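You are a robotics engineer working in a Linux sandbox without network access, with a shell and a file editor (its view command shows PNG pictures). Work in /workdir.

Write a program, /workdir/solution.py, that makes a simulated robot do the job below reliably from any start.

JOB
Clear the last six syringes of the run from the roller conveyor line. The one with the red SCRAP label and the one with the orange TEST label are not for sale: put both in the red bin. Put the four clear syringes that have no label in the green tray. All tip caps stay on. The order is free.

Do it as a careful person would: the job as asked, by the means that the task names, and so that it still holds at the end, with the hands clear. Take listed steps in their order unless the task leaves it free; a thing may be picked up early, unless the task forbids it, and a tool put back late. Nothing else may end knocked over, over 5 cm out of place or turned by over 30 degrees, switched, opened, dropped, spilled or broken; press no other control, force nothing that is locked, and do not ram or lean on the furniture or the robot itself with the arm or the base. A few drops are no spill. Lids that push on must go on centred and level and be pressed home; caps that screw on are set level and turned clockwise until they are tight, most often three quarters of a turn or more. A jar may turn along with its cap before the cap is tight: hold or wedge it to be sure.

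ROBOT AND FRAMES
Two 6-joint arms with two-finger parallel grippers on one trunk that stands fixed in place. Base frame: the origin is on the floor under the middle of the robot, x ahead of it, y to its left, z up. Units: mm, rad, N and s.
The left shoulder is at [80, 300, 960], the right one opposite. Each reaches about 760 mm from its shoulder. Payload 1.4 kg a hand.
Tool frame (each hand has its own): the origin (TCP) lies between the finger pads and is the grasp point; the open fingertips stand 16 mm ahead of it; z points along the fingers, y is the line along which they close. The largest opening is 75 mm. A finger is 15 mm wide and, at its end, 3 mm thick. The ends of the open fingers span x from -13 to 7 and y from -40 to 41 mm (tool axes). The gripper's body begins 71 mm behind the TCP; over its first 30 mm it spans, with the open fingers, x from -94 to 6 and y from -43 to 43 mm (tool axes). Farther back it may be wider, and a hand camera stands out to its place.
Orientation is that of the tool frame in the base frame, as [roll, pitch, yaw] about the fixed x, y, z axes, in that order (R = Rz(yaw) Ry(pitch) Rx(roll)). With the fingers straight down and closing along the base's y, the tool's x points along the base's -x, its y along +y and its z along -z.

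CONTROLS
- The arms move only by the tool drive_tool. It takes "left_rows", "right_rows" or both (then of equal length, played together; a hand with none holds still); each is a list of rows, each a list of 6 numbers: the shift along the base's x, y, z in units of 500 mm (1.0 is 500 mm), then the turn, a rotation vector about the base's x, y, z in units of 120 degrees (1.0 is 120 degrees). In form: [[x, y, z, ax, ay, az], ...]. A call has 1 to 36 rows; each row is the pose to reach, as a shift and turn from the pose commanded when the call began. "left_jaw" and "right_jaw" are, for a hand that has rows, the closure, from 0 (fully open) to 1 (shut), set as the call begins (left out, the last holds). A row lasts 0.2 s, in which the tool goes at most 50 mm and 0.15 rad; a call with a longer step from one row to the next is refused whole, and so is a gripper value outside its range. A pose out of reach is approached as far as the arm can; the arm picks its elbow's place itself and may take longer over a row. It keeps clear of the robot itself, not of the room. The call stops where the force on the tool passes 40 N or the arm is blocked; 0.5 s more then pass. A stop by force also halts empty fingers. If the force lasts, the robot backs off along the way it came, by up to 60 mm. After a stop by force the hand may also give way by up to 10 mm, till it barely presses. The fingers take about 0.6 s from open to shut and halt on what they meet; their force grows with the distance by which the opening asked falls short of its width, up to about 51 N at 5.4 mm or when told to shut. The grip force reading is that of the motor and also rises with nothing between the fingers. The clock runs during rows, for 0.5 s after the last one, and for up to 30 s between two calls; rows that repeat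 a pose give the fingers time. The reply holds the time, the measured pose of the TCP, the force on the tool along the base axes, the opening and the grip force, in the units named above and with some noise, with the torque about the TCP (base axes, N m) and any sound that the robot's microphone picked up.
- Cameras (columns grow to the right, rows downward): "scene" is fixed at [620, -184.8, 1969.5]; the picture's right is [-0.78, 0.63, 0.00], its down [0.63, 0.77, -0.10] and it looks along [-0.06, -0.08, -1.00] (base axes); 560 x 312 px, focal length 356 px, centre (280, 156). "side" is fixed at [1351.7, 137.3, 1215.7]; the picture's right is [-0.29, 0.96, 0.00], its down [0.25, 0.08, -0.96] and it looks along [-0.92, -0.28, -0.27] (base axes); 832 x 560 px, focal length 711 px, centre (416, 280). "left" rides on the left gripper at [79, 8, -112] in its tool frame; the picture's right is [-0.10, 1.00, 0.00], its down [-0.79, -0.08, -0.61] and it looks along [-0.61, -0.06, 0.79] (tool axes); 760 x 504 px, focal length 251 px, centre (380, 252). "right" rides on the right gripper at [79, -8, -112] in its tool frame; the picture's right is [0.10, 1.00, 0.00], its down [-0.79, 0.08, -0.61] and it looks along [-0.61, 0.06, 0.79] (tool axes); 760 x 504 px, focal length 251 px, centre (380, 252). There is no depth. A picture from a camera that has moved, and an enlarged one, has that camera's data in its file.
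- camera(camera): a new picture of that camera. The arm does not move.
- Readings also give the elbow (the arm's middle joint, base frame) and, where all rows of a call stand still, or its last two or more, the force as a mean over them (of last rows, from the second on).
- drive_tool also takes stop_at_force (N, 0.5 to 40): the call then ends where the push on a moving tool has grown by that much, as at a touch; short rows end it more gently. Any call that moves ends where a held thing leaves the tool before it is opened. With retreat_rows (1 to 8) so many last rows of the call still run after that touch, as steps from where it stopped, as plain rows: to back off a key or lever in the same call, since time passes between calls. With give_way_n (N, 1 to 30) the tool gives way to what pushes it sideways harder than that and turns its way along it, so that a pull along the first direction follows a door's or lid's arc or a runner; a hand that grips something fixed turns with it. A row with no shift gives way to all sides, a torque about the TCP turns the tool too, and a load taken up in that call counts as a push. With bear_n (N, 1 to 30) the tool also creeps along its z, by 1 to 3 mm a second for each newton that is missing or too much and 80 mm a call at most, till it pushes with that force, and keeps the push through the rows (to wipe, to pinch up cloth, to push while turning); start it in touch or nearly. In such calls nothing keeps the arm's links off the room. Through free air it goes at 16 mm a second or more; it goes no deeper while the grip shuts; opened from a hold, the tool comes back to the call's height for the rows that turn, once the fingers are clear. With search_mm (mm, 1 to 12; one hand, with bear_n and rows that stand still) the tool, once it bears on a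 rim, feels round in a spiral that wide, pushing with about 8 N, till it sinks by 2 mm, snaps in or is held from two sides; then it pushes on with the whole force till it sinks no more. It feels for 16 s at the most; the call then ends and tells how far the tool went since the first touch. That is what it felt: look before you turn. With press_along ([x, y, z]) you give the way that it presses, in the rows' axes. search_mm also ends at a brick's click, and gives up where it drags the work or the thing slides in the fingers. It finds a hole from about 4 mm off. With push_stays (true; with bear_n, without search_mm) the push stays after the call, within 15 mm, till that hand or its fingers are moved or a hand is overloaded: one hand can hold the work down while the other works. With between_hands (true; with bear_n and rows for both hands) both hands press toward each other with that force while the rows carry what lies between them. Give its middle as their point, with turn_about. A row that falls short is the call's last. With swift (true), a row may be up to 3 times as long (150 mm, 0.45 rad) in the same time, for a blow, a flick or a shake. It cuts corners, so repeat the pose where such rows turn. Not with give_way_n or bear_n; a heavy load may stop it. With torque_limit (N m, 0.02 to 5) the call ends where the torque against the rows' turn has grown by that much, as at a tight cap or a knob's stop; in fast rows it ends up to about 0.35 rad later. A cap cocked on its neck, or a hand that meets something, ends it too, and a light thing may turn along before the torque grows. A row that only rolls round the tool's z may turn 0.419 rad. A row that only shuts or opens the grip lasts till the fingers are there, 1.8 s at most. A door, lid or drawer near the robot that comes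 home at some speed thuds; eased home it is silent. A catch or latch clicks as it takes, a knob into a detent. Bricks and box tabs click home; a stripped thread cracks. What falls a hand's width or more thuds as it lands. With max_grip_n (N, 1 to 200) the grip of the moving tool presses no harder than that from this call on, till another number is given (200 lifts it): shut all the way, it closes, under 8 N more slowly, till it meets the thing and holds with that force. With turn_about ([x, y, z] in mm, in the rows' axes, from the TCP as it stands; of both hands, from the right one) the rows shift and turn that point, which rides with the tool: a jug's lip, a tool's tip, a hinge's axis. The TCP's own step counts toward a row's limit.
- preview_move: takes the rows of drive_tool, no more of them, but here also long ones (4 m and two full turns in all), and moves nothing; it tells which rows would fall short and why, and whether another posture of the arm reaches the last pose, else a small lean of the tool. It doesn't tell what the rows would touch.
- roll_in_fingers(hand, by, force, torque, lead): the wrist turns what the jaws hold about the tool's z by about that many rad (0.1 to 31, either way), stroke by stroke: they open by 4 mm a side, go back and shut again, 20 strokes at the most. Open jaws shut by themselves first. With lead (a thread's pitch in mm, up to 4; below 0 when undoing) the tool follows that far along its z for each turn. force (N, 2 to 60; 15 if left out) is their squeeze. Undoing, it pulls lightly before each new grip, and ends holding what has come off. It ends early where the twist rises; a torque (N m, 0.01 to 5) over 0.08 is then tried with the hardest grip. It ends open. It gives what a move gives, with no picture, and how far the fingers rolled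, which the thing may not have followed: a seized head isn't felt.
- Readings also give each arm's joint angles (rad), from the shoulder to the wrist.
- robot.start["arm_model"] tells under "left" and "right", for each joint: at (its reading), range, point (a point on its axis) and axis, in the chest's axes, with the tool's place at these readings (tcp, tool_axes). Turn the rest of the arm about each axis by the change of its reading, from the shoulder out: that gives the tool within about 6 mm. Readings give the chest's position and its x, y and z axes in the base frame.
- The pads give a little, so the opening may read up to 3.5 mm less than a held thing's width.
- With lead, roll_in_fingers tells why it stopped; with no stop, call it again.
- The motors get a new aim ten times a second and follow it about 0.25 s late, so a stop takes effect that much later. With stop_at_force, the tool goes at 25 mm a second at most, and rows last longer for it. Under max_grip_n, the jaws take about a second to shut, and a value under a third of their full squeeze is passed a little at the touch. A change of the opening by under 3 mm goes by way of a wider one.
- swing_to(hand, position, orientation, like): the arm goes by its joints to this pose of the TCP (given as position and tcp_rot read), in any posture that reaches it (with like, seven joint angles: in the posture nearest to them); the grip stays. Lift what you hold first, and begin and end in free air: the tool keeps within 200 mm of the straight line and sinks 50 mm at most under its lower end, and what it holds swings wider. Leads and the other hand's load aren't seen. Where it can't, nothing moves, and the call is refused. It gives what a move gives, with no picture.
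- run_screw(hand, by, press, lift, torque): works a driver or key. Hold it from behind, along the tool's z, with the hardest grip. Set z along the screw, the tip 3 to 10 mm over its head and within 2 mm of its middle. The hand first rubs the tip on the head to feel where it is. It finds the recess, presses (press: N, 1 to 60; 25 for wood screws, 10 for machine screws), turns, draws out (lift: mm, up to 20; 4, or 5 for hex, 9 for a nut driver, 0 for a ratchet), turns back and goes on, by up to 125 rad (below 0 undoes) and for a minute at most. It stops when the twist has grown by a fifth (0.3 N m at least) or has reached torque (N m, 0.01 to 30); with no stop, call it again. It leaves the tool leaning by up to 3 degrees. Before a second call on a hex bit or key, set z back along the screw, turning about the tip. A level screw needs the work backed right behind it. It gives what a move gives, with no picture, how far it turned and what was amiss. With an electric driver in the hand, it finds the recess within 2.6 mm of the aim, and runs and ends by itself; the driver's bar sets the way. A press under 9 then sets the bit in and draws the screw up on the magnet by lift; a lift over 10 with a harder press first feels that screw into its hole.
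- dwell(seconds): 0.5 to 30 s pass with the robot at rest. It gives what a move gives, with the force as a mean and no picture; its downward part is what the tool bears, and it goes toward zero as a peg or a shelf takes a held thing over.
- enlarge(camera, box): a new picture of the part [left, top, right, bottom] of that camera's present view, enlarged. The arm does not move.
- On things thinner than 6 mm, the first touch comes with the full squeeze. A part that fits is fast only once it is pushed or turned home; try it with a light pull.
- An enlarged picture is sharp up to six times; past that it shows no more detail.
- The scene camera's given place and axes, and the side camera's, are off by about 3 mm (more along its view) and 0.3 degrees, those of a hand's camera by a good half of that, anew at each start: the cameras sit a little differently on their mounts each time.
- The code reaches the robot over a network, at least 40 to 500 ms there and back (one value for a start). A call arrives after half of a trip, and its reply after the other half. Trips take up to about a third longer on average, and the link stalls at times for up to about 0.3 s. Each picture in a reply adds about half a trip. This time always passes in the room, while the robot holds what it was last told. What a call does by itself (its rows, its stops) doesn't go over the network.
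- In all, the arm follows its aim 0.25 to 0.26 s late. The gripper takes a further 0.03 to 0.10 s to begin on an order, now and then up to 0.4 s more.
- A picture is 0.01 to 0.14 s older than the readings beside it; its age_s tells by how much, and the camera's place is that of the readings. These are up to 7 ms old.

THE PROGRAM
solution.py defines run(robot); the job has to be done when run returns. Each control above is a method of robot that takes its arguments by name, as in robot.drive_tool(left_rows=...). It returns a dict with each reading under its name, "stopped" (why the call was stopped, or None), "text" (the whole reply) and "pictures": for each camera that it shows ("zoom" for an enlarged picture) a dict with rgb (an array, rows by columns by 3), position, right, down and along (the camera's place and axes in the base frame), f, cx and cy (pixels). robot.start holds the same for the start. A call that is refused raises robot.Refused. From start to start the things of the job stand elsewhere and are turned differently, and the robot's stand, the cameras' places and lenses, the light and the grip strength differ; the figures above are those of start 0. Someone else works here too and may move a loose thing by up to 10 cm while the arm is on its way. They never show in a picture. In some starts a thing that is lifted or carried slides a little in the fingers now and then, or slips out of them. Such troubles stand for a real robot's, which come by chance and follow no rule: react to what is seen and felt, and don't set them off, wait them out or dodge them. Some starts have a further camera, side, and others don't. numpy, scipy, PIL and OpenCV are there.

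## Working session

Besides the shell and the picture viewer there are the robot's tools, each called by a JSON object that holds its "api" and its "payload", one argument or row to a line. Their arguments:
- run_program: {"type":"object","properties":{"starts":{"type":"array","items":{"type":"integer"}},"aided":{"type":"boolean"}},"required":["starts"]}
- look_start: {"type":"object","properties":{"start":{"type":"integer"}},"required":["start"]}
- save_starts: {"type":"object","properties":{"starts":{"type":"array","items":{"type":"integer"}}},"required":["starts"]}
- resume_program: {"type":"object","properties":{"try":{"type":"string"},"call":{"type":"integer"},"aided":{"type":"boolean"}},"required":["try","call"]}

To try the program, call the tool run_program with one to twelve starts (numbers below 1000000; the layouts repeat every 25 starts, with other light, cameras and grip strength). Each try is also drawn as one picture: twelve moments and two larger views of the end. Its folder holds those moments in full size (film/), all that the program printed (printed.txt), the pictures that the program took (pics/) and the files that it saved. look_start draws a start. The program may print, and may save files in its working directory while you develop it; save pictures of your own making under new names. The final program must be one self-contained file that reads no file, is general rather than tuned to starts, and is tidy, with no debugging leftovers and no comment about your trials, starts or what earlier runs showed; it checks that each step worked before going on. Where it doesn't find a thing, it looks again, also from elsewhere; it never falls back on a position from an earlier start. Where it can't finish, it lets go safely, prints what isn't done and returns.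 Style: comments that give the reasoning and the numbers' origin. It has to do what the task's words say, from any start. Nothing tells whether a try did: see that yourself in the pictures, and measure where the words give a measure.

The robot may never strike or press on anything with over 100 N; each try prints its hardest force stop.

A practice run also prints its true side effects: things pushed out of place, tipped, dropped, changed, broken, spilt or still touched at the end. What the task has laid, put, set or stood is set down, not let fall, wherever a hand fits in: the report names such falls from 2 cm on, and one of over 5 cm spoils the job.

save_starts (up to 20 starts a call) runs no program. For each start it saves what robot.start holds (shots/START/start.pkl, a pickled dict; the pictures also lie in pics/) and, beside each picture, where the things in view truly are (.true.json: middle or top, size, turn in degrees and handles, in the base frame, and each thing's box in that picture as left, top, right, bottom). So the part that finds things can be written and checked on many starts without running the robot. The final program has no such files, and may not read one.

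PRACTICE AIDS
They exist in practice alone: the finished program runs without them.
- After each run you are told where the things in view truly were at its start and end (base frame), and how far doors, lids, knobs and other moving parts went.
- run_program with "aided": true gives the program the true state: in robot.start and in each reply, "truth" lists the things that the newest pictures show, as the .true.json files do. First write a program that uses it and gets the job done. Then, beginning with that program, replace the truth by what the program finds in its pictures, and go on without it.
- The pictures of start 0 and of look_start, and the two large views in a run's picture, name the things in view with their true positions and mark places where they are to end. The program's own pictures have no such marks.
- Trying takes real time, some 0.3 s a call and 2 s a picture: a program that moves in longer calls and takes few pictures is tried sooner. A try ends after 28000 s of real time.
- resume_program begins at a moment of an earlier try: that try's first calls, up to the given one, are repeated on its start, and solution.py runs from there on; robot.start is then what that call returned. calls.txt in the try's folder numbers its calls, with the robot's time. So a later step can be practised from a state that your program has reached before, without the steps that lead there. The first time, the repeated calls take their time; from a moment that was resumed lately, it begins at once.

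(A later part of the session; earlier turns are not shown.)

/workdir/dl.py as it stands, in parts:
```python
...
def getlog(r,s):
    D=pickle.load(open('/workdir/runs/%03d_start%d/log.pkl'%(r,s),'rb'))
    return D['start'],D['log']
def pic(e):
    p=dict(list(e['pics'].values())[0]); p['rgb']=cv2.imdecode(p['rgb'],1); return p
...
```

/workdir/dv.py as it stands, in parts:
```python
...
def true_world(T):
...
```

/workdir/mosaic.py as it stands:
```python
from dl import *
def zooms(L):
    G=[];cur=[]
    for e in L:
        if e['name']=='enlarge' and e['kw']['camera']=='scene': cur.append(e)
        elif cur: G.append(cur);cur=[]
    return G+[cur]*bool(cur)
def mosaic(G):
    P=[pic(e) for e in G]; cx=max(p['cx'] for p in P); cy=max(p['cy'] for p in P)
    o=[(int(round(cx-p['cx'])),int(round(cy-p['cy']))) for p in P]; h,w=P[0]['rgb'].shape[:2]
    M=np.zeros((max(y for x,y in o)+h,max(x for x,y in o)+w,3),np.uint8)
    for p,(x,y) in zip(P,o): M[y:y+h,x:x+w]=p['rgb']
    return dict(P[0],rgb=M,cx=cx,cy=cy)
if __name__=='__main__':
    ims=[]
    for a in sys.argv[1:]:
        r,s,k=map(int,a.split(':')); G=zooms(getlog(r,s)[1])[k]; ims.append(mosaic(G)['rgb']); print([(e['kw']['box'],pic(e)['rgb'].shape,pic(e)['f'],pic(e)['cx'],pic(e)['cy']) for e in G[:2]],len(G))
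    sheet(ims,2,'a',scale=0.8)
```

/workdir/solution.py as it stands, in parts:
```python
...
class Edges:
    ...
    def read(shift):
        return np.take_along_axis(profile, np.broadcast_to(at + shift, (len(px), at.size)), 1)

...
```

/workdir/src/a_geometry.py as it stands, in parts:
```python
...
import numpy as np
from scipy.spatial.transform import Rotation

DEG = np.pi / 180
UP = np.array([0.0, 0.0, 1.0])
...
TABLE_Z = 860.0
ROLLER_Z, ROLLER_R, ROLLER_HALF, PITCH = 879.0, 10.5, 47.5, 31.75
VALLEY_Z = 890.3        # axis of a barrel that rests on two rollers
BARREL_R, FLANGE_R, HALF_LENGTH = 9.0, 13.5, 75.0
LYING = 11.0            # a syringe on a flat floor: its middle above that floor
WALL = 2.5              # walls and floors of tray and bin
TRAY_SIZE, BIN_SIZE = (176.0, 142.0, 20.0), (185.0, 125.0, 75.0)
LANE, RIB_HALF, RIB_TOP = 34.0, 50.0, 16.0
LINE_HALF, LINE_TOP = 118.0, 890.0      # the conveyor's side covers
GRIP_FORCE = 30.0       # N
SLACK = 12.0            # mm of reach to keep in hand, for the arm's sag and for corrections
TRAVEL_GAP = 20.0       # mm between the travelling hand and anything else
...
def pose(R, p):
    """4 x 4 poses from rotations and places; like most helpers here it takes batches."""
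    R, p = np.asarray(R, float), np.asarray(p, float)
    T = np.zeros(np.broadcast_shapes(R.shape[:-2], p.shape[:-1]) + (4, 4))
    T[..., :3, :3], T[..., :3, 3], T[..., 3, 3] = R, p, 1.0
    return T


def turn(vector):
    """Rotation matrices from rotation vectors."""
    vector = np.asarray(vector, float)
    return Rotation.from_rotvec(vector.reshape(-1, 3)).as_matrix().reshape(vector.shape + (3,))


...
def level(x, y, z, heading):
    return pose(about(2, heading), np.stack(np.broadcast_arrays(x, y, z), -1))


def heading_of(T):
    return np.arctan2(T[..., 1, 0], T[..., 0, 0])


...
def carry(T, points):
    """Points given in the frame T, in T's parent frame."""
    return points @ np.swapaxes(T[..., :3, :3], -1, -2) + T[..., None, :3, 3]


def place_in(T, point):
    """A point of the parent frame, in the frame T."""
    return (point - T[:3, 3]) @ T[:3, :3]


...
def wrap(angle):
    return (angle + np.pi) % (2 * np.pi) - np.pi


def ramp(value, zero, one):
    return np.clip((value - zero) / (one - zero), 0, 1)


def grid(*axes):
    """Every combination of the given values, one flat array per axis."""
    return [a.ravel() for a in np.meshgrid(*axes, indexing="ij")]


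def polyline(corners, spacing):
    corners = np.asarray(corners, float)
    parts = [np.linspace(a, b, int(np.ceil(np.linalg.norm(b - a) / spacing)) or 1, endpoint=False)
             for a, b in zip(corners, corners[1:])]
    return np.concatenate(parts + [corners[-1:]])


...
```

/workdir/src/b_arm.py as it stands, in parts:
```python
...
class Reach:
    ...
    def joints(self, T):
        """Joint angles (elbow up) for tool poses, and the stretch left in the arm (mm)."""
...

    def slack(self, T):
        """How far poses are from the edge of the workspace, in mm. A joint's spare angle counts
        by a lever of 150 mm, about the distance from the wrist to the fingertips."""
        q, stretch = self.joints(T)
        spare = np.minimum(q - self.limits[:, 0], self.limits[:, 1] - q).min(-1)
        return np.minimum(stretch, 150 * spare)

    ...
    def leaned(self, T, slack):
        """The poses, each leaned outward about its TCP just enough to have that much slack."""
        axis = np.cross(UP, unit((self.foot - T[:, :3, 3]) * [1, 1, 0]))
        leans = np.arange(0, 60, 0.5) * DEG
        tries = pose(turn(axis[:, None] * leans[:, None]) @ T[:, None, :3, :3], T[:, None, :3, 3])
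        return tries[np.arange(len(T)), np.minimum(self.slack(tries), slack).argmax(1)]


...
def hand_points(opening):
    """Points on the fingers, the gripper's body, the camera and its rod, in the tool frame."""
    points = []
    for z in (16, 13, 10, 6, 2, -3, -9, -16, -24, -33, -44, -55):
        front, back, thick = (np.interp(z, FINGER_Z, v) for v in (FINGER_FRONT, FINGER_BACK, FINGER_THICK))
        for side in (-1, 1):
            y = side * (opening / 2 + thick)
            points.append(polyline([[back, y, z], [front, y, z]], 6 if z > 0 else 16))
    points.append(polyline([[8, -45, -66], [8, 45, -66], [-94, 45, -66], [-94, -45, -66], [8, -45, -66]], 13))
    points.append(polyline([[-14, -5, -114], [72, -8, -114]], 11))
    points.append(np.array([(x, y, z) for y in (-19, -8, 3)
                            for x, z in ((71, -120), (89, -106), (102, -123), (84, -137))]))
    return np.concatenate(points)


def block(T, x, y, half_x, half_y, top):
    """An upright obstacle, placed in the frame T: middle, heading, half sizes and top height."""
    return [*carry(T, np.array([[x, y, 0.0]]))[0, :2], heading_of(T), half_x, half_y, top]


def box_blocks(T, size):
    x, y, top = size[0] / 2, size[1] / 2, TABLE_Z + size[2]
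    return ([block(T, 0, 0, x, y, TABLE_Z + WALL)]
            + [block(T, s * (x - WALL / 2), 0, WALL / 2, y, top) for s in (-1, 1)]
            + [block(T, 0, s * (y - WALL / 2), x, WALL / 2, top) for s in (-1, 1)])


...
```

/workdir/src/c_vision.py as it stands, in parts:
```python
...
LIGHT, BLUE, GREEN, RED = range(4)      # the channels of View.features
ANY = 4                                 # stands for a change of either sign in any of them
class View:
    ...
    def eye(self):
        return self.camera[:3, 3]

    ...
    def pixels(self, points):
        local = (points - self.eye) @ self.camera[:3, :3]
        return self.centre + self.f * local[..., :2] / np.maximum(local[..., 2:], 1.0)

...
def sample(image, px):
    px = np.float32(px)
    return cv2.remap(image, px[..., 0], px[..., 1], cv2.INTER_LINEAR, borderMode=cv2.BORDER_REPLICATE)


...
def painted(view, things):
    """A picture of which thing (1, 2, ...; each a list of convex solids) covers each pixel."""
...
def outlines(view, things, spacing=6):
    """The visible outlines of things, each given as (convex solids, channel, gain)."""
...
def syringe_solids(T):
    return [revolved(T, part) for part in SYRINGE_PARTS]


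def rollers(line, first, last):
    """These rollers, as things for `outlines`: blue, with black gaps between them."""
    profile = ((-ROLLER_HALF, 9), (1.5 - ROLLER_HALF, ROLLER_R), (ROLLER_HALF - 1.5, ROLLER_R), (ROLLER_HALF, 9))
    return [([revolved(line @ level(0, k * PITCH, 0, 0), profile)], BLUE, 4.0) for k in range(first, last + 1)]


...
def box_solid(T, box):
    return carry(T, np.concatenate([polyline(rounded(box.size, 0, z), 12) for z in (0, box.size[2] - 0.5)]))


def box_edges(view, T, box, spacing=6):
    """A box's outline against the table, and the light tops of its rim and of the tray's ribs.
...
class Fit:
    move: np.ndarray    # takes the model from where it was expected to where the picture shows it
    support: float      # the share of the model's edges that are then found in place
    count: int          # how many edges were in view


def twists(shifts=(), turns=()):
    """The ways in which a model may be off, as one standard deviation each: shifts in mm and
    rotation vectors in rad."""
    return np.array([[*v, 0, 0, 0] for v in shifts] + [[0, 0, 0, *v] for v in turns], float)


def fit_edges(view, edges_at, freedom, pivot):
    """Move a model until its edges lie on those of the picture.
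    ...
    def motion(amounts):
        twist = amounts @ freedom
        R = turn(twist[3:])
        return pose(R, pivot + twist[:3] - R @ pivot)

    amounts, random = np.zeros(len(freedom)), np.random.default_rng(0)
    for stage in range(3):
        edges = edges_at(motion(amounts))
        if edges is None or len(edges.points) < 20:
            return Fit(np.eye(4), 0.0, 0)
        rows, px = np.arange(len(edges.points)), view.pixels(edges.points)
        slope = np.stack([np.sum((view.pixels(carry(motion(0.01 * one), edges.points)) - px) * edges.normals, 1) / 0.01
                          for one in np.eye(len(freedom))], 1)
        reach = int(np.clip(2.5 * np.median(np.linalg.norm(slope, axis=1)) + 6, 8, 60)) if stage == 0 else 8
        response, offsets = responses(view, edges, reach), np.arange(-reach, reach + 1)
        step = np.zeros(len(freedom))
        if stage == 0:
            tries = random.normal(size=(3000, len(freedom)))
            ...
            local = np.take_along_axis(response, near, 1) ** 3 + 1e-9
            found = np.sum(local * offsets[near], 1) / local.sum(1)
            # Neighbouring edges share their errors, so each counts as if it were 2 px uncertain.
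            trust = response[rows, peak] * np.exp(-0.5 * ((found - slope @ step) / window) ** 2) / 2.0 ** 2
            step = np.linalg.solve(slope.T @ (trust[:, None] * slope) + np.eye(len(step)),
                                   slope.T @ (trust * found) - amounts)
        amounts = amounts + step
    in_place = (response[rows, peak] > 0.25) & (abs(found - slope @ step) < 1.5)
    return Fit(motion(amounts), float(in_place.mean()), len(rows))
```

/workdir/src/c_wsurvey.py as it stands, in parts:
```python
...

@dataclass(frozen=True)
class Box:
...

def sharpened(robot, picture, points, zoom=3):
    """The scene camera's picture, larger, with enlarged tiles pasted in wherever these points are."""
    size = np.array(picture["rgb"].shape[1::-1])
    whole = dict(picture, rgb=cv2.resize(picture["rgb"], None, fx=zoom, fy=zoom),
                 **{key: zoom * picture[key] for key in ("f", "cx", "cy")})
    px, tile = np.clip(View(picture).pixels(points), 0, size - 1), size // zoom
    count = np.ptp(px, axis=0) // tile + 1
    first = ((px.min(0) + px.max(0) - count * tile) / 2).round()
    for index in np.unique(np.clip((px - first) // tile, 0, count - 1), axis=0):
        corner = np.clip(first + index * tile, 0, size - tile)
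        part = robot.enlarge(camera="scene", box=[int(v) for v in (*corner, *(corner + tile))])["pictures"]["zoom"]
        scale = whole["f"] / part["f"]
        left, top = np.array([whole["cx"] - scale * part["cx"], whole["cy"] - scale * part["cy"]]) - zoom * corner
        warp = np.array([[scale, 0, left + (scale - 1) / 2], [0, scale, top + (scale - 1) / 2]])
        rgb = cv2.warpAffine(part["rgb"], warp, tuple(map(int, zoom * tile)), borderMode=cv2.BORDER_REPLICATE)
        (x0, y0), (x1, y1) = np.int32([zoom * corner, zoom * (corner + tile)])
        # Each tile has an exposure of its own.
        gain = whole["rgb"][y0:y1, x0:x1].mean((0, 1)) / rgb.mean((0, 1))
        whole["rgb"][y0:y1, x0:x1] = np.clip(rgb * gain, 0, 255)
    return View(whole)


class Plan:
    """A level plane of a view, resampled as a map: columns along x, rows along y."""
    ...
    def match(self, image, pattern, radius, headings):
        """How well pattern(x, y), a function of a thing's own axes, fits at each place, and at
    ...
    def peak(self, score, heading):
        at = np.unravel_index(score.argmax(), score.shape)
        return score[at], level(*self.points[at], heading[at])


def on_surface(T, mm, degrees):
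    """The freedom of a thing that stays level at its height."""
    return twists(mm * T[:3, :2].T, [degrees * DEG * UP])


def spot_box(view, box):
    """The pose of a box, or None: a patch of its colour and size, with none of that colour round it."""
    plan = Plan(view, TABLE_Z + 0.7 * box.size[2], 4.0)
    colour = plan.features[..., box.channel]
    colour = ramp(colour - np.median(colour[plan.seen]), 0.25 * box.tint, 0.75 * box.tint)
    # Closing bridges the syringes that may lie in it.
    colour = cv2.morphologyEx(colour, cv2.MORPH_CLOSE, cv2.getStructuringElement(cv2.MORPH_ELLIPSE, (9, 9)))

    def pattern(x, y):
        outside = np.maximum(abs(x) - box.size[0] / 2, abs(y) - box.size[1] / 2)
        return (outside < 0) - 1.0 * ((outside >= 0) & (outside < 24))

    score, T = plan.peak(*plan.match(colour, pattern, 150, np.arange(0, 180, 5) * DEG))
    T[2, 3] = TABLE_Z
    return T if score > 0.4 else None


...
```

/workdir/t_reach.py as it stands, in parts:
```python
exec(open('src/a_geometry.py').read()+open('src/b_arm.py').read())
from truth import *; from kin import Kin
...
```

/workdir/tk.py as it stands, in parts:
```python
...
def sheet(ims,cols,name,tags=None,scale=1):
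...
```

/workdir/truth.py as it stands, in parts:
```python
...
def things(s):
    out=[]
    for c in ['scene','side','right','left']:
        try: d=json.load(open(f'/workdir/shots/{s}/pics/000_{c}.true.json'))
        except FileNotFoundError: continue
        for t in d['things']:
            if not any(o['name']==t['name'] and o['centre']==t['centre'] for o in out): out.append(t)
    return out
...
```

```bash
cd /workdir; mkdir -p old; cp -r src old/src1
python - <<'E'
import re
def sub(f,a,b,n=1):
    s=open(f).read(); assert s.count(a)>=1,(f,a); open(f,'w').write(s.replace(a,b) if n==0 else s.replace(a,b,n))
A='src/a_geometry.py'; B='src/b_arm.py'; C='src/c_vision.py'
sub(A,'SLACK = 12.0            # mm of reach to keep in hand, for the arm\'s sag and for corrections',
      'SLACK = 20.0            # mm of reach to keep in hand, for the arm\'s sag and for corrections')
sub(B,'''        leans = np.arange(0, 60, 0.5) * DEG
        tries = pose(turn(axis[:, None] * leans[:, None]) @ T[:, None, :3, :3], T[:, None, :3, 3])
        return tries[np.arange(len(T)), np.minimum(self.slack(tries), slack).argmax(1)]''',
'''        leans = np.arange(0, 60, 0.25) * DEG
        tries = pose(turn(axis[:, None] * leans[:, None]) @ T[:, None, :3, :3], T[:, None, :3, 3])
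        # A lean that gains less than 0.3 mm a degree is not worth making.
        worth = np.minimum(self.slack(tries, [3]), slack) - 0.3 * leans / DEG
        return tries[np.arange(len(T)), worth.argmax(1)]''')
sub(B,'''    def slack(self, T):
        """How far poses are from the edge of the workspace, in mm. A joint's spare angle counts
        by a lever of 150 mm, about the distance from the wrist to the fingertips."""
        q, stretch = self.joints(T)
        spare = np.minimum(q - self.limits[:, 0], self.limits[:, 1] - q).min(-1)''',
'''    def slack(self, T, joints=slice(None)):
        """How far poses are from the edge of the workspace, in mm. A joint's spare angle counts
        by a lever of 150 mm, about the distance from the wrist to the fingertips."""
        q, stretch = self.joints(T)
        spare = np.minimum(q - self.limits[:, 0], self.limits[:, 1] - q)[..., joints].min(-1)''')
sub(B,'''    points.append(polyline([[8, -45, -66], [8, 45, -66], [-94, 45, -66], [-94, -45, -66], [8, -45, -66]], 13))
    points.append(polyline([[-14, -5, -114], [72, -8, -114]], 11))
''','''    for back, front, y, z in ((-94, 8, 45, -66), (-94, 8, 45, -84), (-94, 8, 45, -101),
                              (-77, -11, 35, -125), (-77, -11, 35, -165)):
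        points.append(polyline([[front, -y, z], [front, y, z], [back, y, z], [back, -y, z], [front, -y, z]], 18))
    points.append(polyline([[-14, -5, -109], [72, -8, -109]], 11))
''')
sub(C,'''    count: int          # how many edges were in view
''','''    weakest: float      # the same share, among the edges that pin down the least certain motion
''')
sub(C,"return Fit(np.eye(4), 0.0, 0)","return Fit(np.eye(4), 0.0, 0.0)")
sub(C,'''    return Fit(motion(amounts), float(in_place.mean()), len(rows))''',
'''    # A box that has slid lengthwise still matches along its sides; only its ends tell.
    found_share = eigh(*(part.T @ part + 4 * np.eye(len(step)) for part in (slope[in_place], slope)), eigvals_only=True)
    return Fit(motion(amounts), in_place.mean(), found_share.min())''')
sub(A,'from scipy.spatial.transform','from scipy.linalg import eigh\nfrom scipy.spatial.transform')
E
git mv 2>/dev/null; mv src/c_wsurvey.py old/; mv src/d_motion.py src/e_plan.py src/f_job.py old/
cat > src/d_cell.py <<'E'


# ---------------------------------------------------------------- what is known of the cell

@dataclass(frozen=True)
class Box:
    name: str
    size: tuple
    channel: int
    tint: float     # how far its colour channel lies above that of the grey table


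TRAY = Box("green tray", TRAY_SIZE, GREEN, 0.14)
BIN = Box("red bin", BIN_SIZE, RED, 0.6)


@dataclass(eq=False)
class Syringe:
    pose: np.ndarray    # at mid-length, x toward the cap
    labelled: bool

    @property
    def box(self):
        return BIN if self.labelled else TRAY

    def blocks(self):
        z = self.pose[2, 3]
        return [block(self.pose, -70, 0, 5, FLANGE_R, z + FLANGE_R),
                block(self.pose, -14, 0, 52, BARREL_R, z + BARREL_R),
                block(self.pose, 56, 0, 19, 4, z + 4)]


class Cell:
    """The conveyor's frame (x along a roller, y along the line), the boxes' poses and the syringes."""

    def __init__(self):
        self.line, self.boxes, self.syringes = None, {}, []

    @property
    def complete(self):
        return self.line is not None and len(self.boxes) == 2

    def blocks(self, without=None):
        if not self.complete:
            return [block(np.eye(4), 0, 0, 2000, 2000, TABLE_Z + BIN_SIZE[2])]
        # The rollers' crowns are left out: the fingertips are meant to touch them.
        found = [block(self.line, side * (LINE_HALF + GAP_HALF) / 2, 0, (LINE_HALF - GAP_HALF) / 2, 900, LINE_TOP)
                 for side in (-1, 1)]
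        found.append(block(self.line, 0, 0, LINE_HALF, 900, ROLLER_Z - 4))
        found += [block(self.boxes[TRAY], 0, y, RIB_HALF, WALL / 2, TABLE_Z + RIB_TOP) for y in (-LANE, 0, LANE)]
        found += [wall for box, T in self.boxes.items() for wall in box_blocks(T, box.size)]
        return found + [part for s in self.syringes if s is not without for part in s.blocks()]

    def beyond(self, box, points):
        """How far points lie outside a box's walls, seen from above; negative inside."""
        return (abs(place_in(self.boxes[box], points)[..., :2]) - np.array(box.size[:2]) / 2).max(-1)

    def box_round(self, point):
        return next((box for box in self.boxes if self.beyond(box, point) < 0), None)

    def over_line(self, points):
        return abs(place_in(self.line, points)[..., 0]) < LINE_HALF

    def within_bounds(self, points):
        """Where a syringe can have got to: the conveyor, and the table round the boxes."""
        return self.over_line(points) | (np.minimum(self.beyond(TRAY, points), self.beyond(BIN, points)) < 160)

    def in_valley(self, T):
        return bool(self.over_line(T[:3, 3])) and abs(T[2, 3] - VALLEY_Z) < 0.01

    def is_done(self, syringe):
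        ends = carry(syringe.pose, np.outer([-HALF_LENGTH, HALF_LENGTH], [1, 0, 0]))
        return self.beyond(syringe.box, ends).max() < 3

    def resting(self, T, eye):
        """The pose of a syringe that is seen from `eye` as if it were at T, on what lies under it."""
        def at_height(z):
            return level(*(eye + (T[:3, 3] - eye) * (z - eye[2]) / (T[2, 3] - eye[2])), heading_of(T))

        low = at_height(TABLE_Z + WALL + LYING)
        if self.box_round(low[:3, 3]):
            return low
        if not self.over_line(T[:3, 3]):
            return at_height(TABLE_Z + LYING)
        local = np.linalg.inv(self.line) @ at_height(VALLEY_Z)
        valley = (np.floor(local[1, 3] / PITCH) + 0.5) * PITCH
        if abs(local[1, 0]) < np.sin(8 * DEG) and abs(local[0, 3]) < GAP_HALF:
            return self.line @ level(local[0, 3], valley, VALLEY_Z - ROLLER_Z, np.pi * (local[0, 0] < 0))
        return at_height(LINE_TOP + LYING)

    def contrast(self, T):
        """The channel and gain by which a syringe at T stands out from its ground."""
        box = self.box_round(T[:3, 3])
        if box:
            return box.channel, -1.2 / box.tint
        return (LIGHT, 4.0) if self.in_valley(T) else (ANY, 3.0)

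    def fit_syringe(self, view, T, mm, visible=lambda edges: edges):
        """Fit the outline of a syringe that is expected within some `mm` of T."""
        if self.in_valley(T):
            freedom = twists([mm * T[:3, 0], min(0.2 * mm, 1.5) * T[:3, 1]])
        else:
            freedom = twists([mm * T[:3, 0], 0.6 * mm * T[:3, 1], 0.3 * mm * UP],
                             [0.6 * mm * DEG * UP, 0.4 * mm * DEG * T[:3, 1]])
        contrast = self.contrast(T)
        return fit_edges(view, lambda move: visible(outlines(view, [(syringe_solids(move @ T), *contrast)], 3)),
                         freedom, T[:3, 3])
E
sed -i 's/^LINE_HALF, LINE_TOP = .*/GAP_HALF, LINE_HALF, LINE_TOP = 55.0, 118.0, 890.0      # the conveyor'"'"'s side covers/' src/a_geometry.py
python - <<'E'
s=open('/workdir/old/c_wsurvey.py').read()
s=s[:s.index('@dataclass(frozen=True)')]+s[s.index('def sharpened'):]
s=s[:s.index('def spot_box')]+'''def find_box(view, box):
    """The pose of a box, or None: a patch of its colour and size, with none of that colour round it."""
    plan = Plan(view, TABLE_Z + 0.7 * box.size[2], 4.0)
    colour = plan.features[..., box.channel]
    colour = ramp(colour - np.median(colour[plan.seen]), 0.25 * box.tint, 0.75 * box.tint)
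    # Closing bridges the syringes that may lie in it.
    colour = cv2.morphologyEx(colour, cv2.MORPH_CLOSE, cv2.getStructuringElement(cv2.MORPH_ELLIPSE, (9, 9)))

    def pattern(x, y):
        outside = np.maximum(abs(x) - box.size[0] / 2, abs(y) - box.size[1] / 2)
        return (outside < 0) - 1.0 * ((outside >= 0) & (outside < 24))

    score, T = plan.peak(*plan.match(colour, pattern, 150, np.arange(0, 180, 5) * DEG))
    T[2, 3] = TABLE_Z
    fit = fit_edges(view, lambda move: box_edges(view, move @ T, box, 4),
                    twists(8 * T[:3, :2].T, [5 * DEG * UP]), T[:3, 3])
    return fit.move @ T if score > 0.4 and fit.support > 0.45 else None


def find_line(view, near):
    """The frame of the conveyor by the point `near`, or None. Eleven rollers in a row, blue with
    dark gaps, are matched; nothing else in the room has their pitch."""
    plan = Plan(view, ROLLER_Z + 3, 3.0)
    blueness = plan.features[..., BLUE] - plan.features[..., LIGHT]
    stripes = np.clip(blueness - np.median(blueness[plan.seen]), 0, 0.4)

    def pattern(x, y):
        return np.cos(2 * np.pi * y / PITCH) * (abs(x) < ROLLER_HALF) * (abs(y) < 5.5 * PITCH)

    score, T = plan.peak(*plan.match(stripes, pattern, 185, np.arange(0, 180, 2) * DEG))
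    T[2, 3] = ROLLER_Z
    # Follow the rollers there in steps, so that the error of the heading cannot add up.
    goal = round(place_in(T, near)[1] / PITCH)
    for step in (0, goal // 2, goal - goal // 2):
        T = T @ level(0, step * PITCH, 0, 0)
        fit = fit_edges(view, lambda move: outlines(view, rollers(move @ T, -10, 10), 4),
                        twists([9 * T[:3, 0], 5 * T[:3, 1]], [1.5 * DEG * UP]), T[:3, 3])
        T = fit.move @ T
    return T if score > 0.025 and fit.support > 0.3 else None


def standing_out(view, cell, before):
    """For each pixel, from 0 to 1, how far it stands out as a syringe would: light on the rollers,
    colourless in a box, and elsewhere different from an earlier view of the cell (if any)."""
    band = carry(cell.line, np.array([(x, y, VALLEY_Z - ROLLER_Z) for x in (-GAP_HALF, GAP_HALF) for y in (-700, 700)]))
    region = painted(view, [[polyline(band[[0, 1, 3, 2]], 40)]] + [[box_solid(T, box)] for box, T in cell.boxes.items()])
    features, image = view.features, np.zeros(region.shape, np.float32)
    if before is not None:
        # The running median takes out shadows and changes of the exposure.
        change = np.uint8(np.clip(128 + 100 * (features - before.features)[..., :3], 0, 255))
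        change = cv2.absdiff(change, cv2.medianBlur(change, 61)).max(-1) / 100
        image = cv2.blur(ramp(change, 0.05, 0.15), (3, 3)) * (region == 0)
    light = features[..., LIGHT][region == 1]
    image[region == 1] = ramp(light - np.median(light), 0.2, 0.55) if light.size else 0
    for number, box in enumerate(cell.boxes, 2):
        inside = cv2.erode(np.uint8(region == number), np.ones((3, 3))) > 0
        colour = features[..., box.channel][inside]
        image[inside] = ramp(colour / np.percentile(colour, 75), 0.65, 0.25) if colour.size else 0
    return np.float32(image)


def spot_syringes(view, cell, before, foot):
    """Rough poses of what looks like a syringe, best first, on a plane between all their heights."""
    plan = Plan(view, 882.0, 2.0)
    image = sample(standing_out(view, cell, before), plan.px)

    def pattern(x, y):
        radius = np.select([x < -HALF_LENGTH, x < -65, x < 35, x < HALF_LENGTH], [-5, FLANGE_R, BARREL_R, 4], -5)
        return np.select([abs(y) < radius, (abs(y) < radius + 7) & (abs(x) < HALF_LENGTH + 6)], [1.0, -0.8], 0)

    score, heading = plan.match(image, pattern, 84, np.arange(0, 360, 5) * DEG)
    score *= cell.within_bounds(plan.points) & (np.linalg.norm(plan.points - foot, axis=-1) < FARTHEST)
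    for _ in range(2 * COUNT):
        best, T = plan.peak(score, heading)
        if best < 0.2:
            return
        yield T
        # Matches that lie along this one, or cross it, are the same syringe again.
        local = place_in(T, plan.points)
        across = abs(np.sin(heading - heading_of(T)))
        score[(abs(local[..., 0]) < 130) & (abs(local[..., 1]) < 14 + 50 * across)] = 0


def label_share(view, T):
    """The share of the barrel's middle that is red or orange."""
    x, y = grid(np.arange(-32, 8, 1.5), [-5, -2.5, 0, 2.5, 5])
    points = carry(T, np.c_[x, y, np.sqrt(BARREL_R ** 2 - y ** 2)])
    return float(np.mean(sample(view.features, view.pixels(points)[None])[0, :, RED] > 0.3))


def find_syringes(view, cell, before, foot):
    """The syringes in a view: those spots at which the outline is found too, either way round."""
    found = []
    for rough in spot_syringes(view, cell, before, foot):
        ways = [cell.resting(rough @ level(0, 0, 0, flip), view.eye) for flip in (0, np.pi)]
        fit, T = max(((cell.fit_syringe(view, T, 10), T) for T in ways), key=lambda pair: pair[0].support)
        if fit.support > 0.45:
            T = cell.resting(fit.move @ T, view.eye)
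            found.append(Syringe(T, label_share(view, T) > 0.15))
    return found
'''
a=s.index('def on_surface') if 'def on_surface' in s else None
s=s[:a]+s[s.index('def find_box'):]
open('/workdir/src/e_survey.py','w').write(s)
E
sed -i 's/^GRIP_FORCE = 30.0 .*/COUNT = 6\nFARTHEST = 800.0        # mm from the arm'"'"'s foot; it grasps nothing farther off\nGRIP_FORCE = 30.0       # N/' src/a_geometry.py
sed -i 's/\[a-e\]_/[a-g]_/' dv.py
cat > t_survey.py <<'E'
from mosaic import *
import dv
class Fake:
    "serves enlargements from the logged tiles, blurry elsewhere"
    def __init__(s,whole,G):
        s.w=whole; s.k=pic(G[0])['f']/whole['f']; s.im=cv2.resize(whole['rgb'],None,fx=s.k,fy=s.k,interpolation=cv2.INTER_CUBIC)
        for e in G:
            p=pic(e); x=int(round(whole['cx']*s.k-p['cx'])); y=int(round(whole['cy']*s.k-p['cy'])); R=s.im[y:y+312,x:x+560]
            R[:]=np.clip(p['rgb']*(R.mean((0,1))/p['rgb'].mean((0,1))),0,255)[:R.shape[0],:R.shape[1]]
    def enlarge(s,camera,box):
        x0,y0,x1,y1=[int(round(v*s.k)) for v in box]
        return {'pictures':{'zoom':dict(s.w,rgb=s.im[y0:y1,x0:x1],f=s.w['f']*s.k,cx=s.w['cx']*s.k-x0,cy=s.w['cy']*s.k-y0)}}
ims=[]; foot=np.array([60,-300,919.])
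for a in sys.argv[1:]:
    r,s=map(int,a.split(':')); st,L=getlog(r,s); before=None; cell=Cell(); W=true_world(TR.things(s%25))
    for G in zooms(L):
        e=L[G[0]['n']-2]; whole=pic(e); t=time.time()
        x,y=grid(np.arange(0,1000,50.),np.arange(-850,350,50.)); pts=np.c_[x,y,x*0+880]
        v=sharpened(Fake(whole,G),whole,pts)
        cell.boxes={b:find_box(v,b) for b in (TRAY,BIN)}
        if cell.line is None: cell.line=find_line(v,(cell.boxes[TRAY][:3,3]+foot)/2)
        line=cell.line
        l=place_in(W['line'],line[:3,3]); print(a,'line %.1f %.1f %.1f'%(l[0],(l[1]+PITCH/2)%PITCH-PITCH/2,np.degrees(wrap(2*(heading_of(line)-heading_of(W['line'])))/2)),[(T[:2,3]-W[k][:2,3]).round(1) for T,k in zip(cell.boxes.values(),('tray','bin'))])
        im=v.rgb.copy()
        for rough in spot_syringes(v,cell,before,foot):
            ways = [cell.resting(rough @ level(0, 0, 0, flip), v.eye) for flip in (0, np.pi)]
            F=[cell.fit_syringe(v,T,10) for T in ways]; k=int(F[1].support>F[0].support); T=cell.resting(F[k].move@ways[k],v.eye)
            d=min((place_in(S,T[:3,3]) for S,_ in W['syr']),key=np.linalg.norm)
            print('    (%.0f %.0f %.0f %.0f)'%(*T[:3,3],heading_of(T)/DEG),'sup %.2f %.2f weak %.2f %.2f L%.2f'%(F[0].support,F[1].support,F[0].weakest,F[1].weakest,label_share(v,T)),d.round(1) if before is None else '')
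            for p in v.pixels(outlines(v,[(syringe_solids(T),0,1)],3).points): cv2.circle(im,tuple(np.int32(np.round(p))),0,(255,255,0) if F[k].support>.45 else (255,0,255),-1)
        print('   %.1fs'%(time.time()-t))
        ims.append(im[100:936,500:1150])
        before=before or v
sheet(ims[:4],4,'a',scale=0.6)
E
python t_survey.py 8:2 8:3 8:4 8:23
```

```text
8:2 line -3.8 -3.7 -0.0 [array([ 4.5, -1.4]), array([ 4.3, -1.5])]
    (157 -556 890 90) sup 0.85 0.43 weak 0.84 0.42 L0.59 [-2.  -3.7  0. ]
    (411 -556 890 90) sup 0.87 0.51 weak 0.85 0.46 L0.62 [-2.5 -3.7  0. ]
    (221 -556 890 90) sup 0.76 0.51 weak 0.38 0.50 L0.00 [ 1.8 -3.7  0. ]
    (284 -559 890 90) sup 0.90 0.46 weak 0.90 0.46 L0.00 [-3.  -3.7  0. ]
    (348 -555 890 90) sup 0.74 0.52 weak 0.30 0.51 L0.00 [ 2.3 -3.7  0. ]
    (475 -555 890 90) sup 0.75 0.57 weak 0.57 0.54 L0.00 [ 3.5 -3.7  0. ]
   2.6s
8:2 line -3.8 -3.7 -0.0 [array([4.8, 0.1]), array([ 4.1, -0.3])]
    (593 -283 874 179) sup 0.90 0.31 weak 0.37 0.10 L0.00 
    (591 -312 874 -179) sup 0.92 0.34 weak 0.58 0.08 L0.00 
    (591 -348 874 -180) sup 0.93 0.40 weak 0.59 0.10 L0.00 
    (590 -381 874 179) sup 0.91 0.36 weak 0.59 0.08 L0.00 
    (576 -181 874 169) sup 0.58 0.35 weak 0.46 0.28 L0.63 
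    (584 -141 874 168) sup 0.67 0.39 weak 0.49 0.28 L0.84 
    (234 -621 901 -4) sup 0.36 0.51 weak 0.17 0.25 L0.00 
    (419 -621 901 -3) sup 0.51 0.47 weak 0.25 0.20 L0.00 
    (411 -554 890 90) sup 0.52 0.47 weak 0.52 0.46 L0.00 
    (551 -621 901 -4) sup 0.49 0.49 weak 0.16 0.33 L0.00 
    (348 -557 890 -90) sup 0.43 0.51 weak 0.42 0.51 L0.00 
    (671 -621 901 -4) sup 0.47 0.48 weak 0.23 0.23 L0.00 
   2.0s
8:3 line -2.0 2.3 -0.1 [array([-1.3, -1.4]), array([-1.4, -2. ])]
    (201 -554 890 90) sup 0.85 0.49 weak 0.83 0.49 L0.69 [-0.2  2.3  0. ]
    (455 -555 890 90) sup 0.85 0.57 weak 0.84 0.54 L0.68 [-1.2  2.3  0. ]
    (265 -558 890 90) sup 0.86 0.54 weak 0.85 0.53 L0.00 [-0.5  2.3  0. ]
    (328 -558 890 90) sup 0.86 0.54 weak 0.85 0.54 L0.00 [-1.2  2.3  0. ]
    (519 -560 890 90) sup 0.87 0.61 weak 0.86 0.59 L0.00 [-1.4  2.3  0. ]
    (392 -559 890 90) sup 0.86 0.47 weak 0.86 0.45 L0.00 [-1.2  2.3  0. ]
    (519 -169 871 -86) sup 0.30 0.30 weak 0.09 0.16 L0.40 [384.4 -61.6 -19.3]
    (584 -621 901 -5) sup 0.49 0.43 weak 0.33 0.19 L0.00 [-62.6 -63.2  10.7]
   2.5s
8:3 line -2.0 2.3 -0.1 [array([-1.2,  0.2]), array([-1.4, -2.1])]
    (629 -399 874 -169) sup 0.97 0.43 weak 0.80 0.12 L0.00 
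    (622 -366 874 -169) sup 0.98 0.42 weak 0.93 0.26 L0.00 
    (619 -331 874 -169) sup 0.98 0.46 weak 0.94 0.25 L0.00 
    (612 -301 874 -169) sup 0.94 0.45 weak 0.68 0.23 L0.00 
    (617 -147 874 -176) sup 0.74 0.32 weak 0.57 0.27 L0.58 
    (622 -204 874 179) sup 0.63 0.44 weak 0.45 0.15 L0.96 
    (210 -620 901 -5) sup 0.41 0.44 weak 0.10 0.29 L0.00 
    (509 -621 901 -176) sup 0.48 0.49 weak 0.27 0.32 L0.00 
    (519 -554 890 90) sup 0.42 0.37 weak 0.40 0.33 L0.00 
    (397 -621 901 -4) sup 0.47 0.43 weak 0.21 0.22 L0.00 
    (335 -193 871 -156) sup 0.15 0.15 weak 0.00 0.02 L0.00 
    (424 -530 890 90) sup 0.56 0.49 weak 0.13 0.16 L0.00 
   2.0s
8:4 line -1.8 -7.3 -0.3 [array([ 8.6, -0.7]), array([9.9, 0.3])]
    (465 -555 890 90) sup 0.87 0.47 weak 0.86 0.45 L0.59 [-1.2 -7.3  0. ]
    (211 -553 890 90) sup 0.92 0.51 weak 0.91 0.44 L0.64 [ 0.5 -7.3  0. ]
    (402 -553 890 90) sup 0.71 0.36 weak 0.36 0.35 L0.00 [ 4.1 -7.3  0. ]
    (338 -556 890 90) sup 0.70 0.50 weak 0.63 0.50 L0.00 [ 0.1 -7.3  0. ]
    (275 -556 890 90) sup 0.80 0.59 weak 0.55 0.58 L0.00 [ 1.3 -7.3  0. ]
    (529 -560 890 90) sup 0.90 0.47 weak 0.89 0.46 L0.00 [-1.5 -7.3  0. ]
   2.3s
8:4 line -1.8 -7.3 -0.3 [array([ 8. , -1.6]), array([ 4.9, -0.5])]
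    (646 -295 874 158) sup 0.88 0.39 weak 0.36 0.28 L0.00 
    (622 -356 874 157) sup 0.90 0.46 weak 0.54 0.15 L0.00 
    (608 -388 874 158) sup 0.90 0.38 weak 0.54 0.18 L0.00 
    (636 -325 874 158) sup 0.82 0.41 weak 0.40 0.15 L0.00 
    (708 -113 874 168) sup 0.57 0.35 weak 0.39 0.25 L0.59 
    (718 -152 874 156) sup 0.63 0.23 weak 0.54 0.14 L0.69 
    (285 -615 901 180) sup 0.62 0.61 weak 0.15 0.11 L0.00 
    (516 -616 901 179) sup 0.58 0.64 weak 0.14 0.15 L0.00 
    (157 -615 901 179) sup 0.61 0.60 weak 0.10 0.09 L0.00 
    (529 -556 890 -90) sup 0.26 0.47 weak 0.13 0.45 L0.00 
    (402 -555 890 -90) sup 0.28 0.40 weak 0.23 0.37 L0.00 
   1.8s
8:23 line 3.3 8.8 -0.0 [array([-7.5,  5.4]), array([-6. ,  5.8])]
    (499 -548 890 90) sup 0.89 0.47 weak 0.88 0.44 L0.31 [5.5 8.8 0. ]
    (245 -548 890 90) sup 0.92 0.51 weak 0.91 0.48 L0.53 [5.6 8.8 0. ]
    (372 -551 890 90) sup 0.84 0.49 weak 0.81 0.49 L0.00 [5.7 8.8 0. ]
    (435 -552 890 90) sup 0.90 0.49 weak 0.89 0.49 L0.00 [5.1 8.8 0. ]
    (308 -552 890 90) sup 0.80 0.55 weak 0.78 0.52 L0.00 [5.8 8.8 0. ]
    (562 -553 890 90) sup 0.90 0.46 weak 0.87 0.46 L0.00 [5.3 8.8 0. ]
   2.4s
8:23 line 3.3 8.8 -0.0 [array([-7.7,  5.3]), array([-12.5,   5. ])]
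    (700 -310 874 -71) sup 0.95 0.36 weak 0.60 0.19 L0.00 
    (668 -322 874 -73) sup 0.97 0.41 weak 0.60 0.26 L0.00 
    (633 -334 874 -73) sup 0.94 0.40 weak 0.40 0.24 L0.00 
    (606 -342 874 108) sup 0.96 0.39 weak 0.67 0.26 L0.00 
    (642 -108 874 -75) sup 0.87 0.36 weak 0.66 0.25 L0.84 
    (681 -110 874 -93) sup 0.70 0.46 weak 0.48 0.38 L0.68 
    (689 -125 874 -94) sup 0.68 0.74 weak 0.46 0.28 L0.97 
    (245 -610 901 -177) sup 0.66 0.63 weak 0.31 0.17 L0.00 
    (384 -610 901 -177) sup 0.68 0.63 weak 0.33 0.23 L0.00 
    (547 -608 901 -180) sup 0.64 0.68 weak 0.32 0.29 L0.00 
    (789 -609 901 -177) sup 0.69 0.64 weak 0.28 0.20 L0.00 
    (435 -550 890 -90) sup 0.34 0.38 weak 0.27 0.38 L0.00 
   2.2s
```

```bash
cd /workdir; sed -i 's/^        ims.append(im\[100:936,500:1150\])/        ims+=[im[100:936,500:1150],cv2.cvtColor(np.uint8(standing_out(v,cell,before)*255),cv2.COLOR_GRAY2RGB)[100:936,500:1150]]*(before is not None)/' t_survey.py; python t_survey.py 8:2 8:23 >/dev/null && echo ok
```

```text
ok
```

View /workdir/view/a.png

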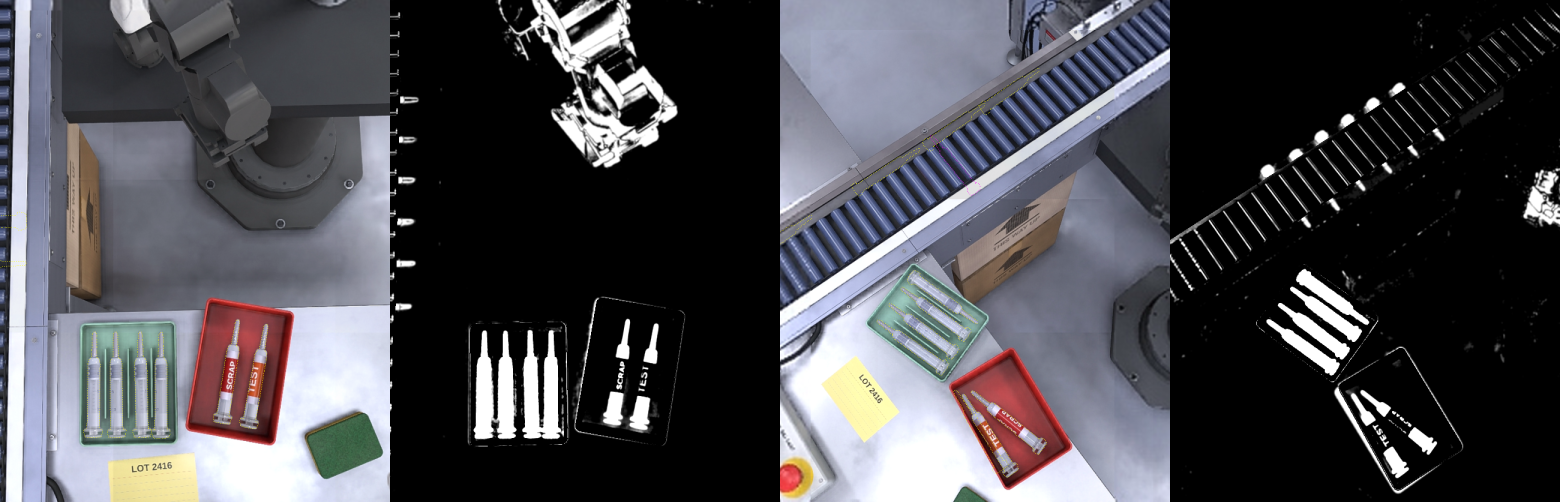

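```bash
cd /workdir; python - <<'E'
def sub(f,a,b,n=1):
    s=open(f).read(); assert s.count(a)>=1,(f,a); open(f,'w').write(s.replace(a,b) if n==0 else s.replace(a,b,n))
S='src/e_survey.py'; D='src/d_cell.py'
sub(S,'''    if before is not None:
        # The running median takes out shadows and changes of the exposure.
        change = np.uint8(np.clip(128 + 100 * (features - before.features)[..., :3], 0, 255))
        change = cv2.absdiff(change, cv2.medianBlur(change, 61)).max(-1) / 100
        image = cv2.blur(ramp(change, 0.05, 0.15), (3, 3)) * (region == 0)
''','''    if before is not None:
        old_view, old_things = before
        # The running median takes out shadows and changes of the exposure.
        change = np.uint8(np.clip(128 + 100 * (features - old_view.features)[..., :3], 0, 255))
        change = cv2.absdiff(change, cv2.medianBlur(change, 61)).max(-1) / 100
        bare = (region == 0) & (cv2.dilate(painted(old_view, [old_things]), np.ones((7, 7))) == 0)
        image = cv2.blur(ramp(change, 0.05, 0.15), (3, 3)) * bare
''')
sub(S,"        yield T\n","        yield best,T\n")
sub(D,'''    def blocks(self):
        z = self.pose''','''    def coincides(self, other):
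        """Whether most of this barrel lies where the other syringe is."""
        barrel = place_in(other.pose, carry(self.pose, np.outer(np.linspace(-65, 35, 11), [1, 0, 0])))
        return np.mean((abs(barrel[:, 0]) < HALF_LENGTH) & (abs(barrel[:, 1]) < 1.5 * BARREL_R)) > 0.5

    def blocks(self):
        z = self.pose''')
T='t_survey.py'
sub(T,"for rough in spot_syringes(v,cell,before,foot):","found=[]\n        for sc,rough in spot_syringes(v,cell,before,foot):")
sub(T,"print('    (%.0f","found+=syringe_solids(T); print('    %.2f'%sc,'(%.0f")
sub(T,"before=before or v","before=before or (v,found)")
sub(T,"d.round(1) if before is None else '')","['%.2f'%fit_edges(v,lambda m:outlines(v,[(syringe_solids(m@W_),ANY,3.0)],3),twists([10*T[:3,0],6*T[:3,1]],[6*DEG*UP]),T[:3,3]).support for W_ in ways])")
E
python t_survey.py 8:2 8:3 8:4 8:23 | awk '/line/{n++} n%2==0 || /line/'
```

```text
8:2 line -3.8 -3.7 -0.0 [array([ 4.5, -1.4]), array([ 4.3, -1.5])]
8:2 line -3.8 -3.7 -0.0 [array([4.8, 0.1]), array([ 4.1, -0.3])]
    0.86 (593 -283 874 179) sup 0.90 0.31 weak 0.37 0.10 L0.00 ['0.92', '0.45']
    0.84 (591 -312 874 -179) sup 0.92 0.34 weak 0.58 0.08 L0.00 ['0.88', '0.64']
    0.78 (591 -348 874 -180) sup 0.93 0.40 weak 0.59 0.10 L0.00 ['0.95', '0.51']
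    0.77 (590 -381 874 179) sup 0.91 0.36 weak 0.59 0.08 L0.00 ['0.97', '0.49']
    0.61 (576 -181 874 169) sup 0.58 0.35 weak 0.46 0.28 L0.63 ['0.96', '0.62']
    0.51 (584 -141 874 168) sup 0.67 0.39 weak 0.49 0.28 L0.84 ['0.96', '0.57']
    0.24 (671 -621 901 -4) sup 0.47 0.48 weak 0.23 0.23 L0.00 ['0.45', '0.48']
    0.22 (729 -554 890 90) sup 0.51 0.33 weak 0.50 0.26 L0.00 ['0.63', '0.56']
    0.22 (634 -554 890 90) sup 0.59 0.46 weak 0.55 0.08 L0.00 ['0.70', '0.61']
    0.21 (697 -554 890 90) sup 0.61 0.49 weak 0.48 0.21 L0.00 ['0.59', '0.64']
    0.20 (634 -554 890 90) sup 0.59 0.45 weak 0.55 0.08 L0.00 ['0.64', '0.61']
   2.3s
8:3 line -2.0 2.3 -0.1 [array([-1.3, -1.4]), array([-1.4, -2. ])]
8:3 line -2.0 2.3 -0.1 [array([-1.2,  0.2]), array([-1.4, -2.1])]
    0.90 (629 -399 874 -169) sup 0.97 0.43 weak 0.80 0.12 L0.00 ['0.73', '0.65']
    0.89 (622 -366 874 -169) sup 0.98 0.42 weak 0.93 0.26 L0.00 ['0.76', '0.64']
    0.88 (619 -331 874 -169) sup 0.98 0.46 weak 0.94 0.25 L0.00 ['0.78', '0.66']
    0.86 (612 -301 874 -169) sup 0.94 0.45 weak 0.68 0.23 L0.00 ['0.94', '0.85']
    0.63 (617 -147 874 -176) sup 0.74 0.32 weak 0.57 0.27 L0.58 ['0.99', '0.64']
    0.55 (622 -204 874 179) sup 0.63 0.44 weak 0.45 0.15 L0.96 ['0.97', '0.80']
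    0.32 (335 -193 871 -156) sup 0.15 0.15 weak 0.00 0.02 L0.00 ['0.18', '0.14']
    0.32 (519 -554 890 90) sup 0.42 0.28 weak 0.40 0.26 L0.00 ['0.67', '0.62']
    0.27 (455 -550 890 90) sup 0.36 0.25 weak 0.19 0.20 L0.00 ['0.66', '0.68']
    0.27 (455 -554 890 90) sup 0.38 0.24 weak 0.38 0.20 L0.00 ['0.66', '0.68']
    0.25 (648 -622 901 -4) sup 0.45 0.42 weak 0.25 0.25 L0.00 ['0.47', '0.43']
    0.24 (392 -554 890 90) sup 0.43 0.29 weak 0.43 0.06 L0.00 ['0.67', '0.65']
   2.5s
8:4 line -1.8 -7.3 -0.3 [array([ 8.6, -0.7]), array([9.9, 0.3])]
8:4 line -1.8 -7.3 -0.3 [array([ 8. , -1.6]), array([ 4.9, -0.5])]
    0.81 (646 -295 874 158) sup 0.88 0.39 weak 0.36 0.28 L0.00 ['0.94', '0.47']
    0.79 (622 -356 874 157) sup 0.90 0.46 weak 0.54 0.15 L0.00 ['0.66', '0.57']
    0.79 (608 -388 874 158) sup 0.90 0.38 weak 0.54 0.18 L0.00 ['0.60', '0.65']
    0.78 (636 -325 874 158) sup 0.82 0.41 weak 0.40 0.15 L0.00 ['0.86', '0.62']
    0.60 (708 -113 874 168) sup 0.57 0.35 weak 0.39 0.25 L0.59 ['0.89', '0.62']
    0.60 (718 -152 874 156) sup 0.63 0.23 weak 0.54 0.14 L0.69 ['0.91', '0.56']
   1.9s
8:23 line 3.3 8.8 -0.0 [array([-7.5,  5.4]), array([-6. ,  5.8])]
8:23 line 3.3 8.8 -0.0 [array([-7.7,  5.3]), array([-12.5,   5. ])]
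    0.81 (700 -310 874 -71) sup 0.95 0.36 weak 0.60 0.19 L0.00 ['0.92', '0.55']
    0.77 (668 -322 874 -73) sup 0.97 0.41 weak 0.60 0.26 L0.00 ['0.88', '0.64']
    0.75 (633 -334 874 -73) sup 0.94 0.40 weak 0.40 0.24 L0.00 ['0.88', '0.66']
    0.74 (606 -342 874 108) sup 0.96 0.39 weak 0.67 0.26 L0.00 ['0.98', '0.61']
    0.61 (642 -108 874 -75) sup 0.87 0.36 weak 0.66 0.25 L0.84 ['0.94', '0.63']
    0.54 (681 -110 874 -93) sup 0.70 0.46 weak 0.48 0.38 L0.68 ['0.82', '0.80']
    0.42 (689 -125 874 -94) sup 0.68 0.74 weak 0.46 0.28 L0.97 ['0.68', '0.77']
    0.24 (789 -609 901 -177) sup 0.69 0.64 weak 0.28 0.20 L0.00 ['0.70', '0.63']
    0.20 (632 -470 901 106) sup 0.42 0.43 weak 0.28 0.19 L0.00 ['0.38', '0.43']
   2.2s
```

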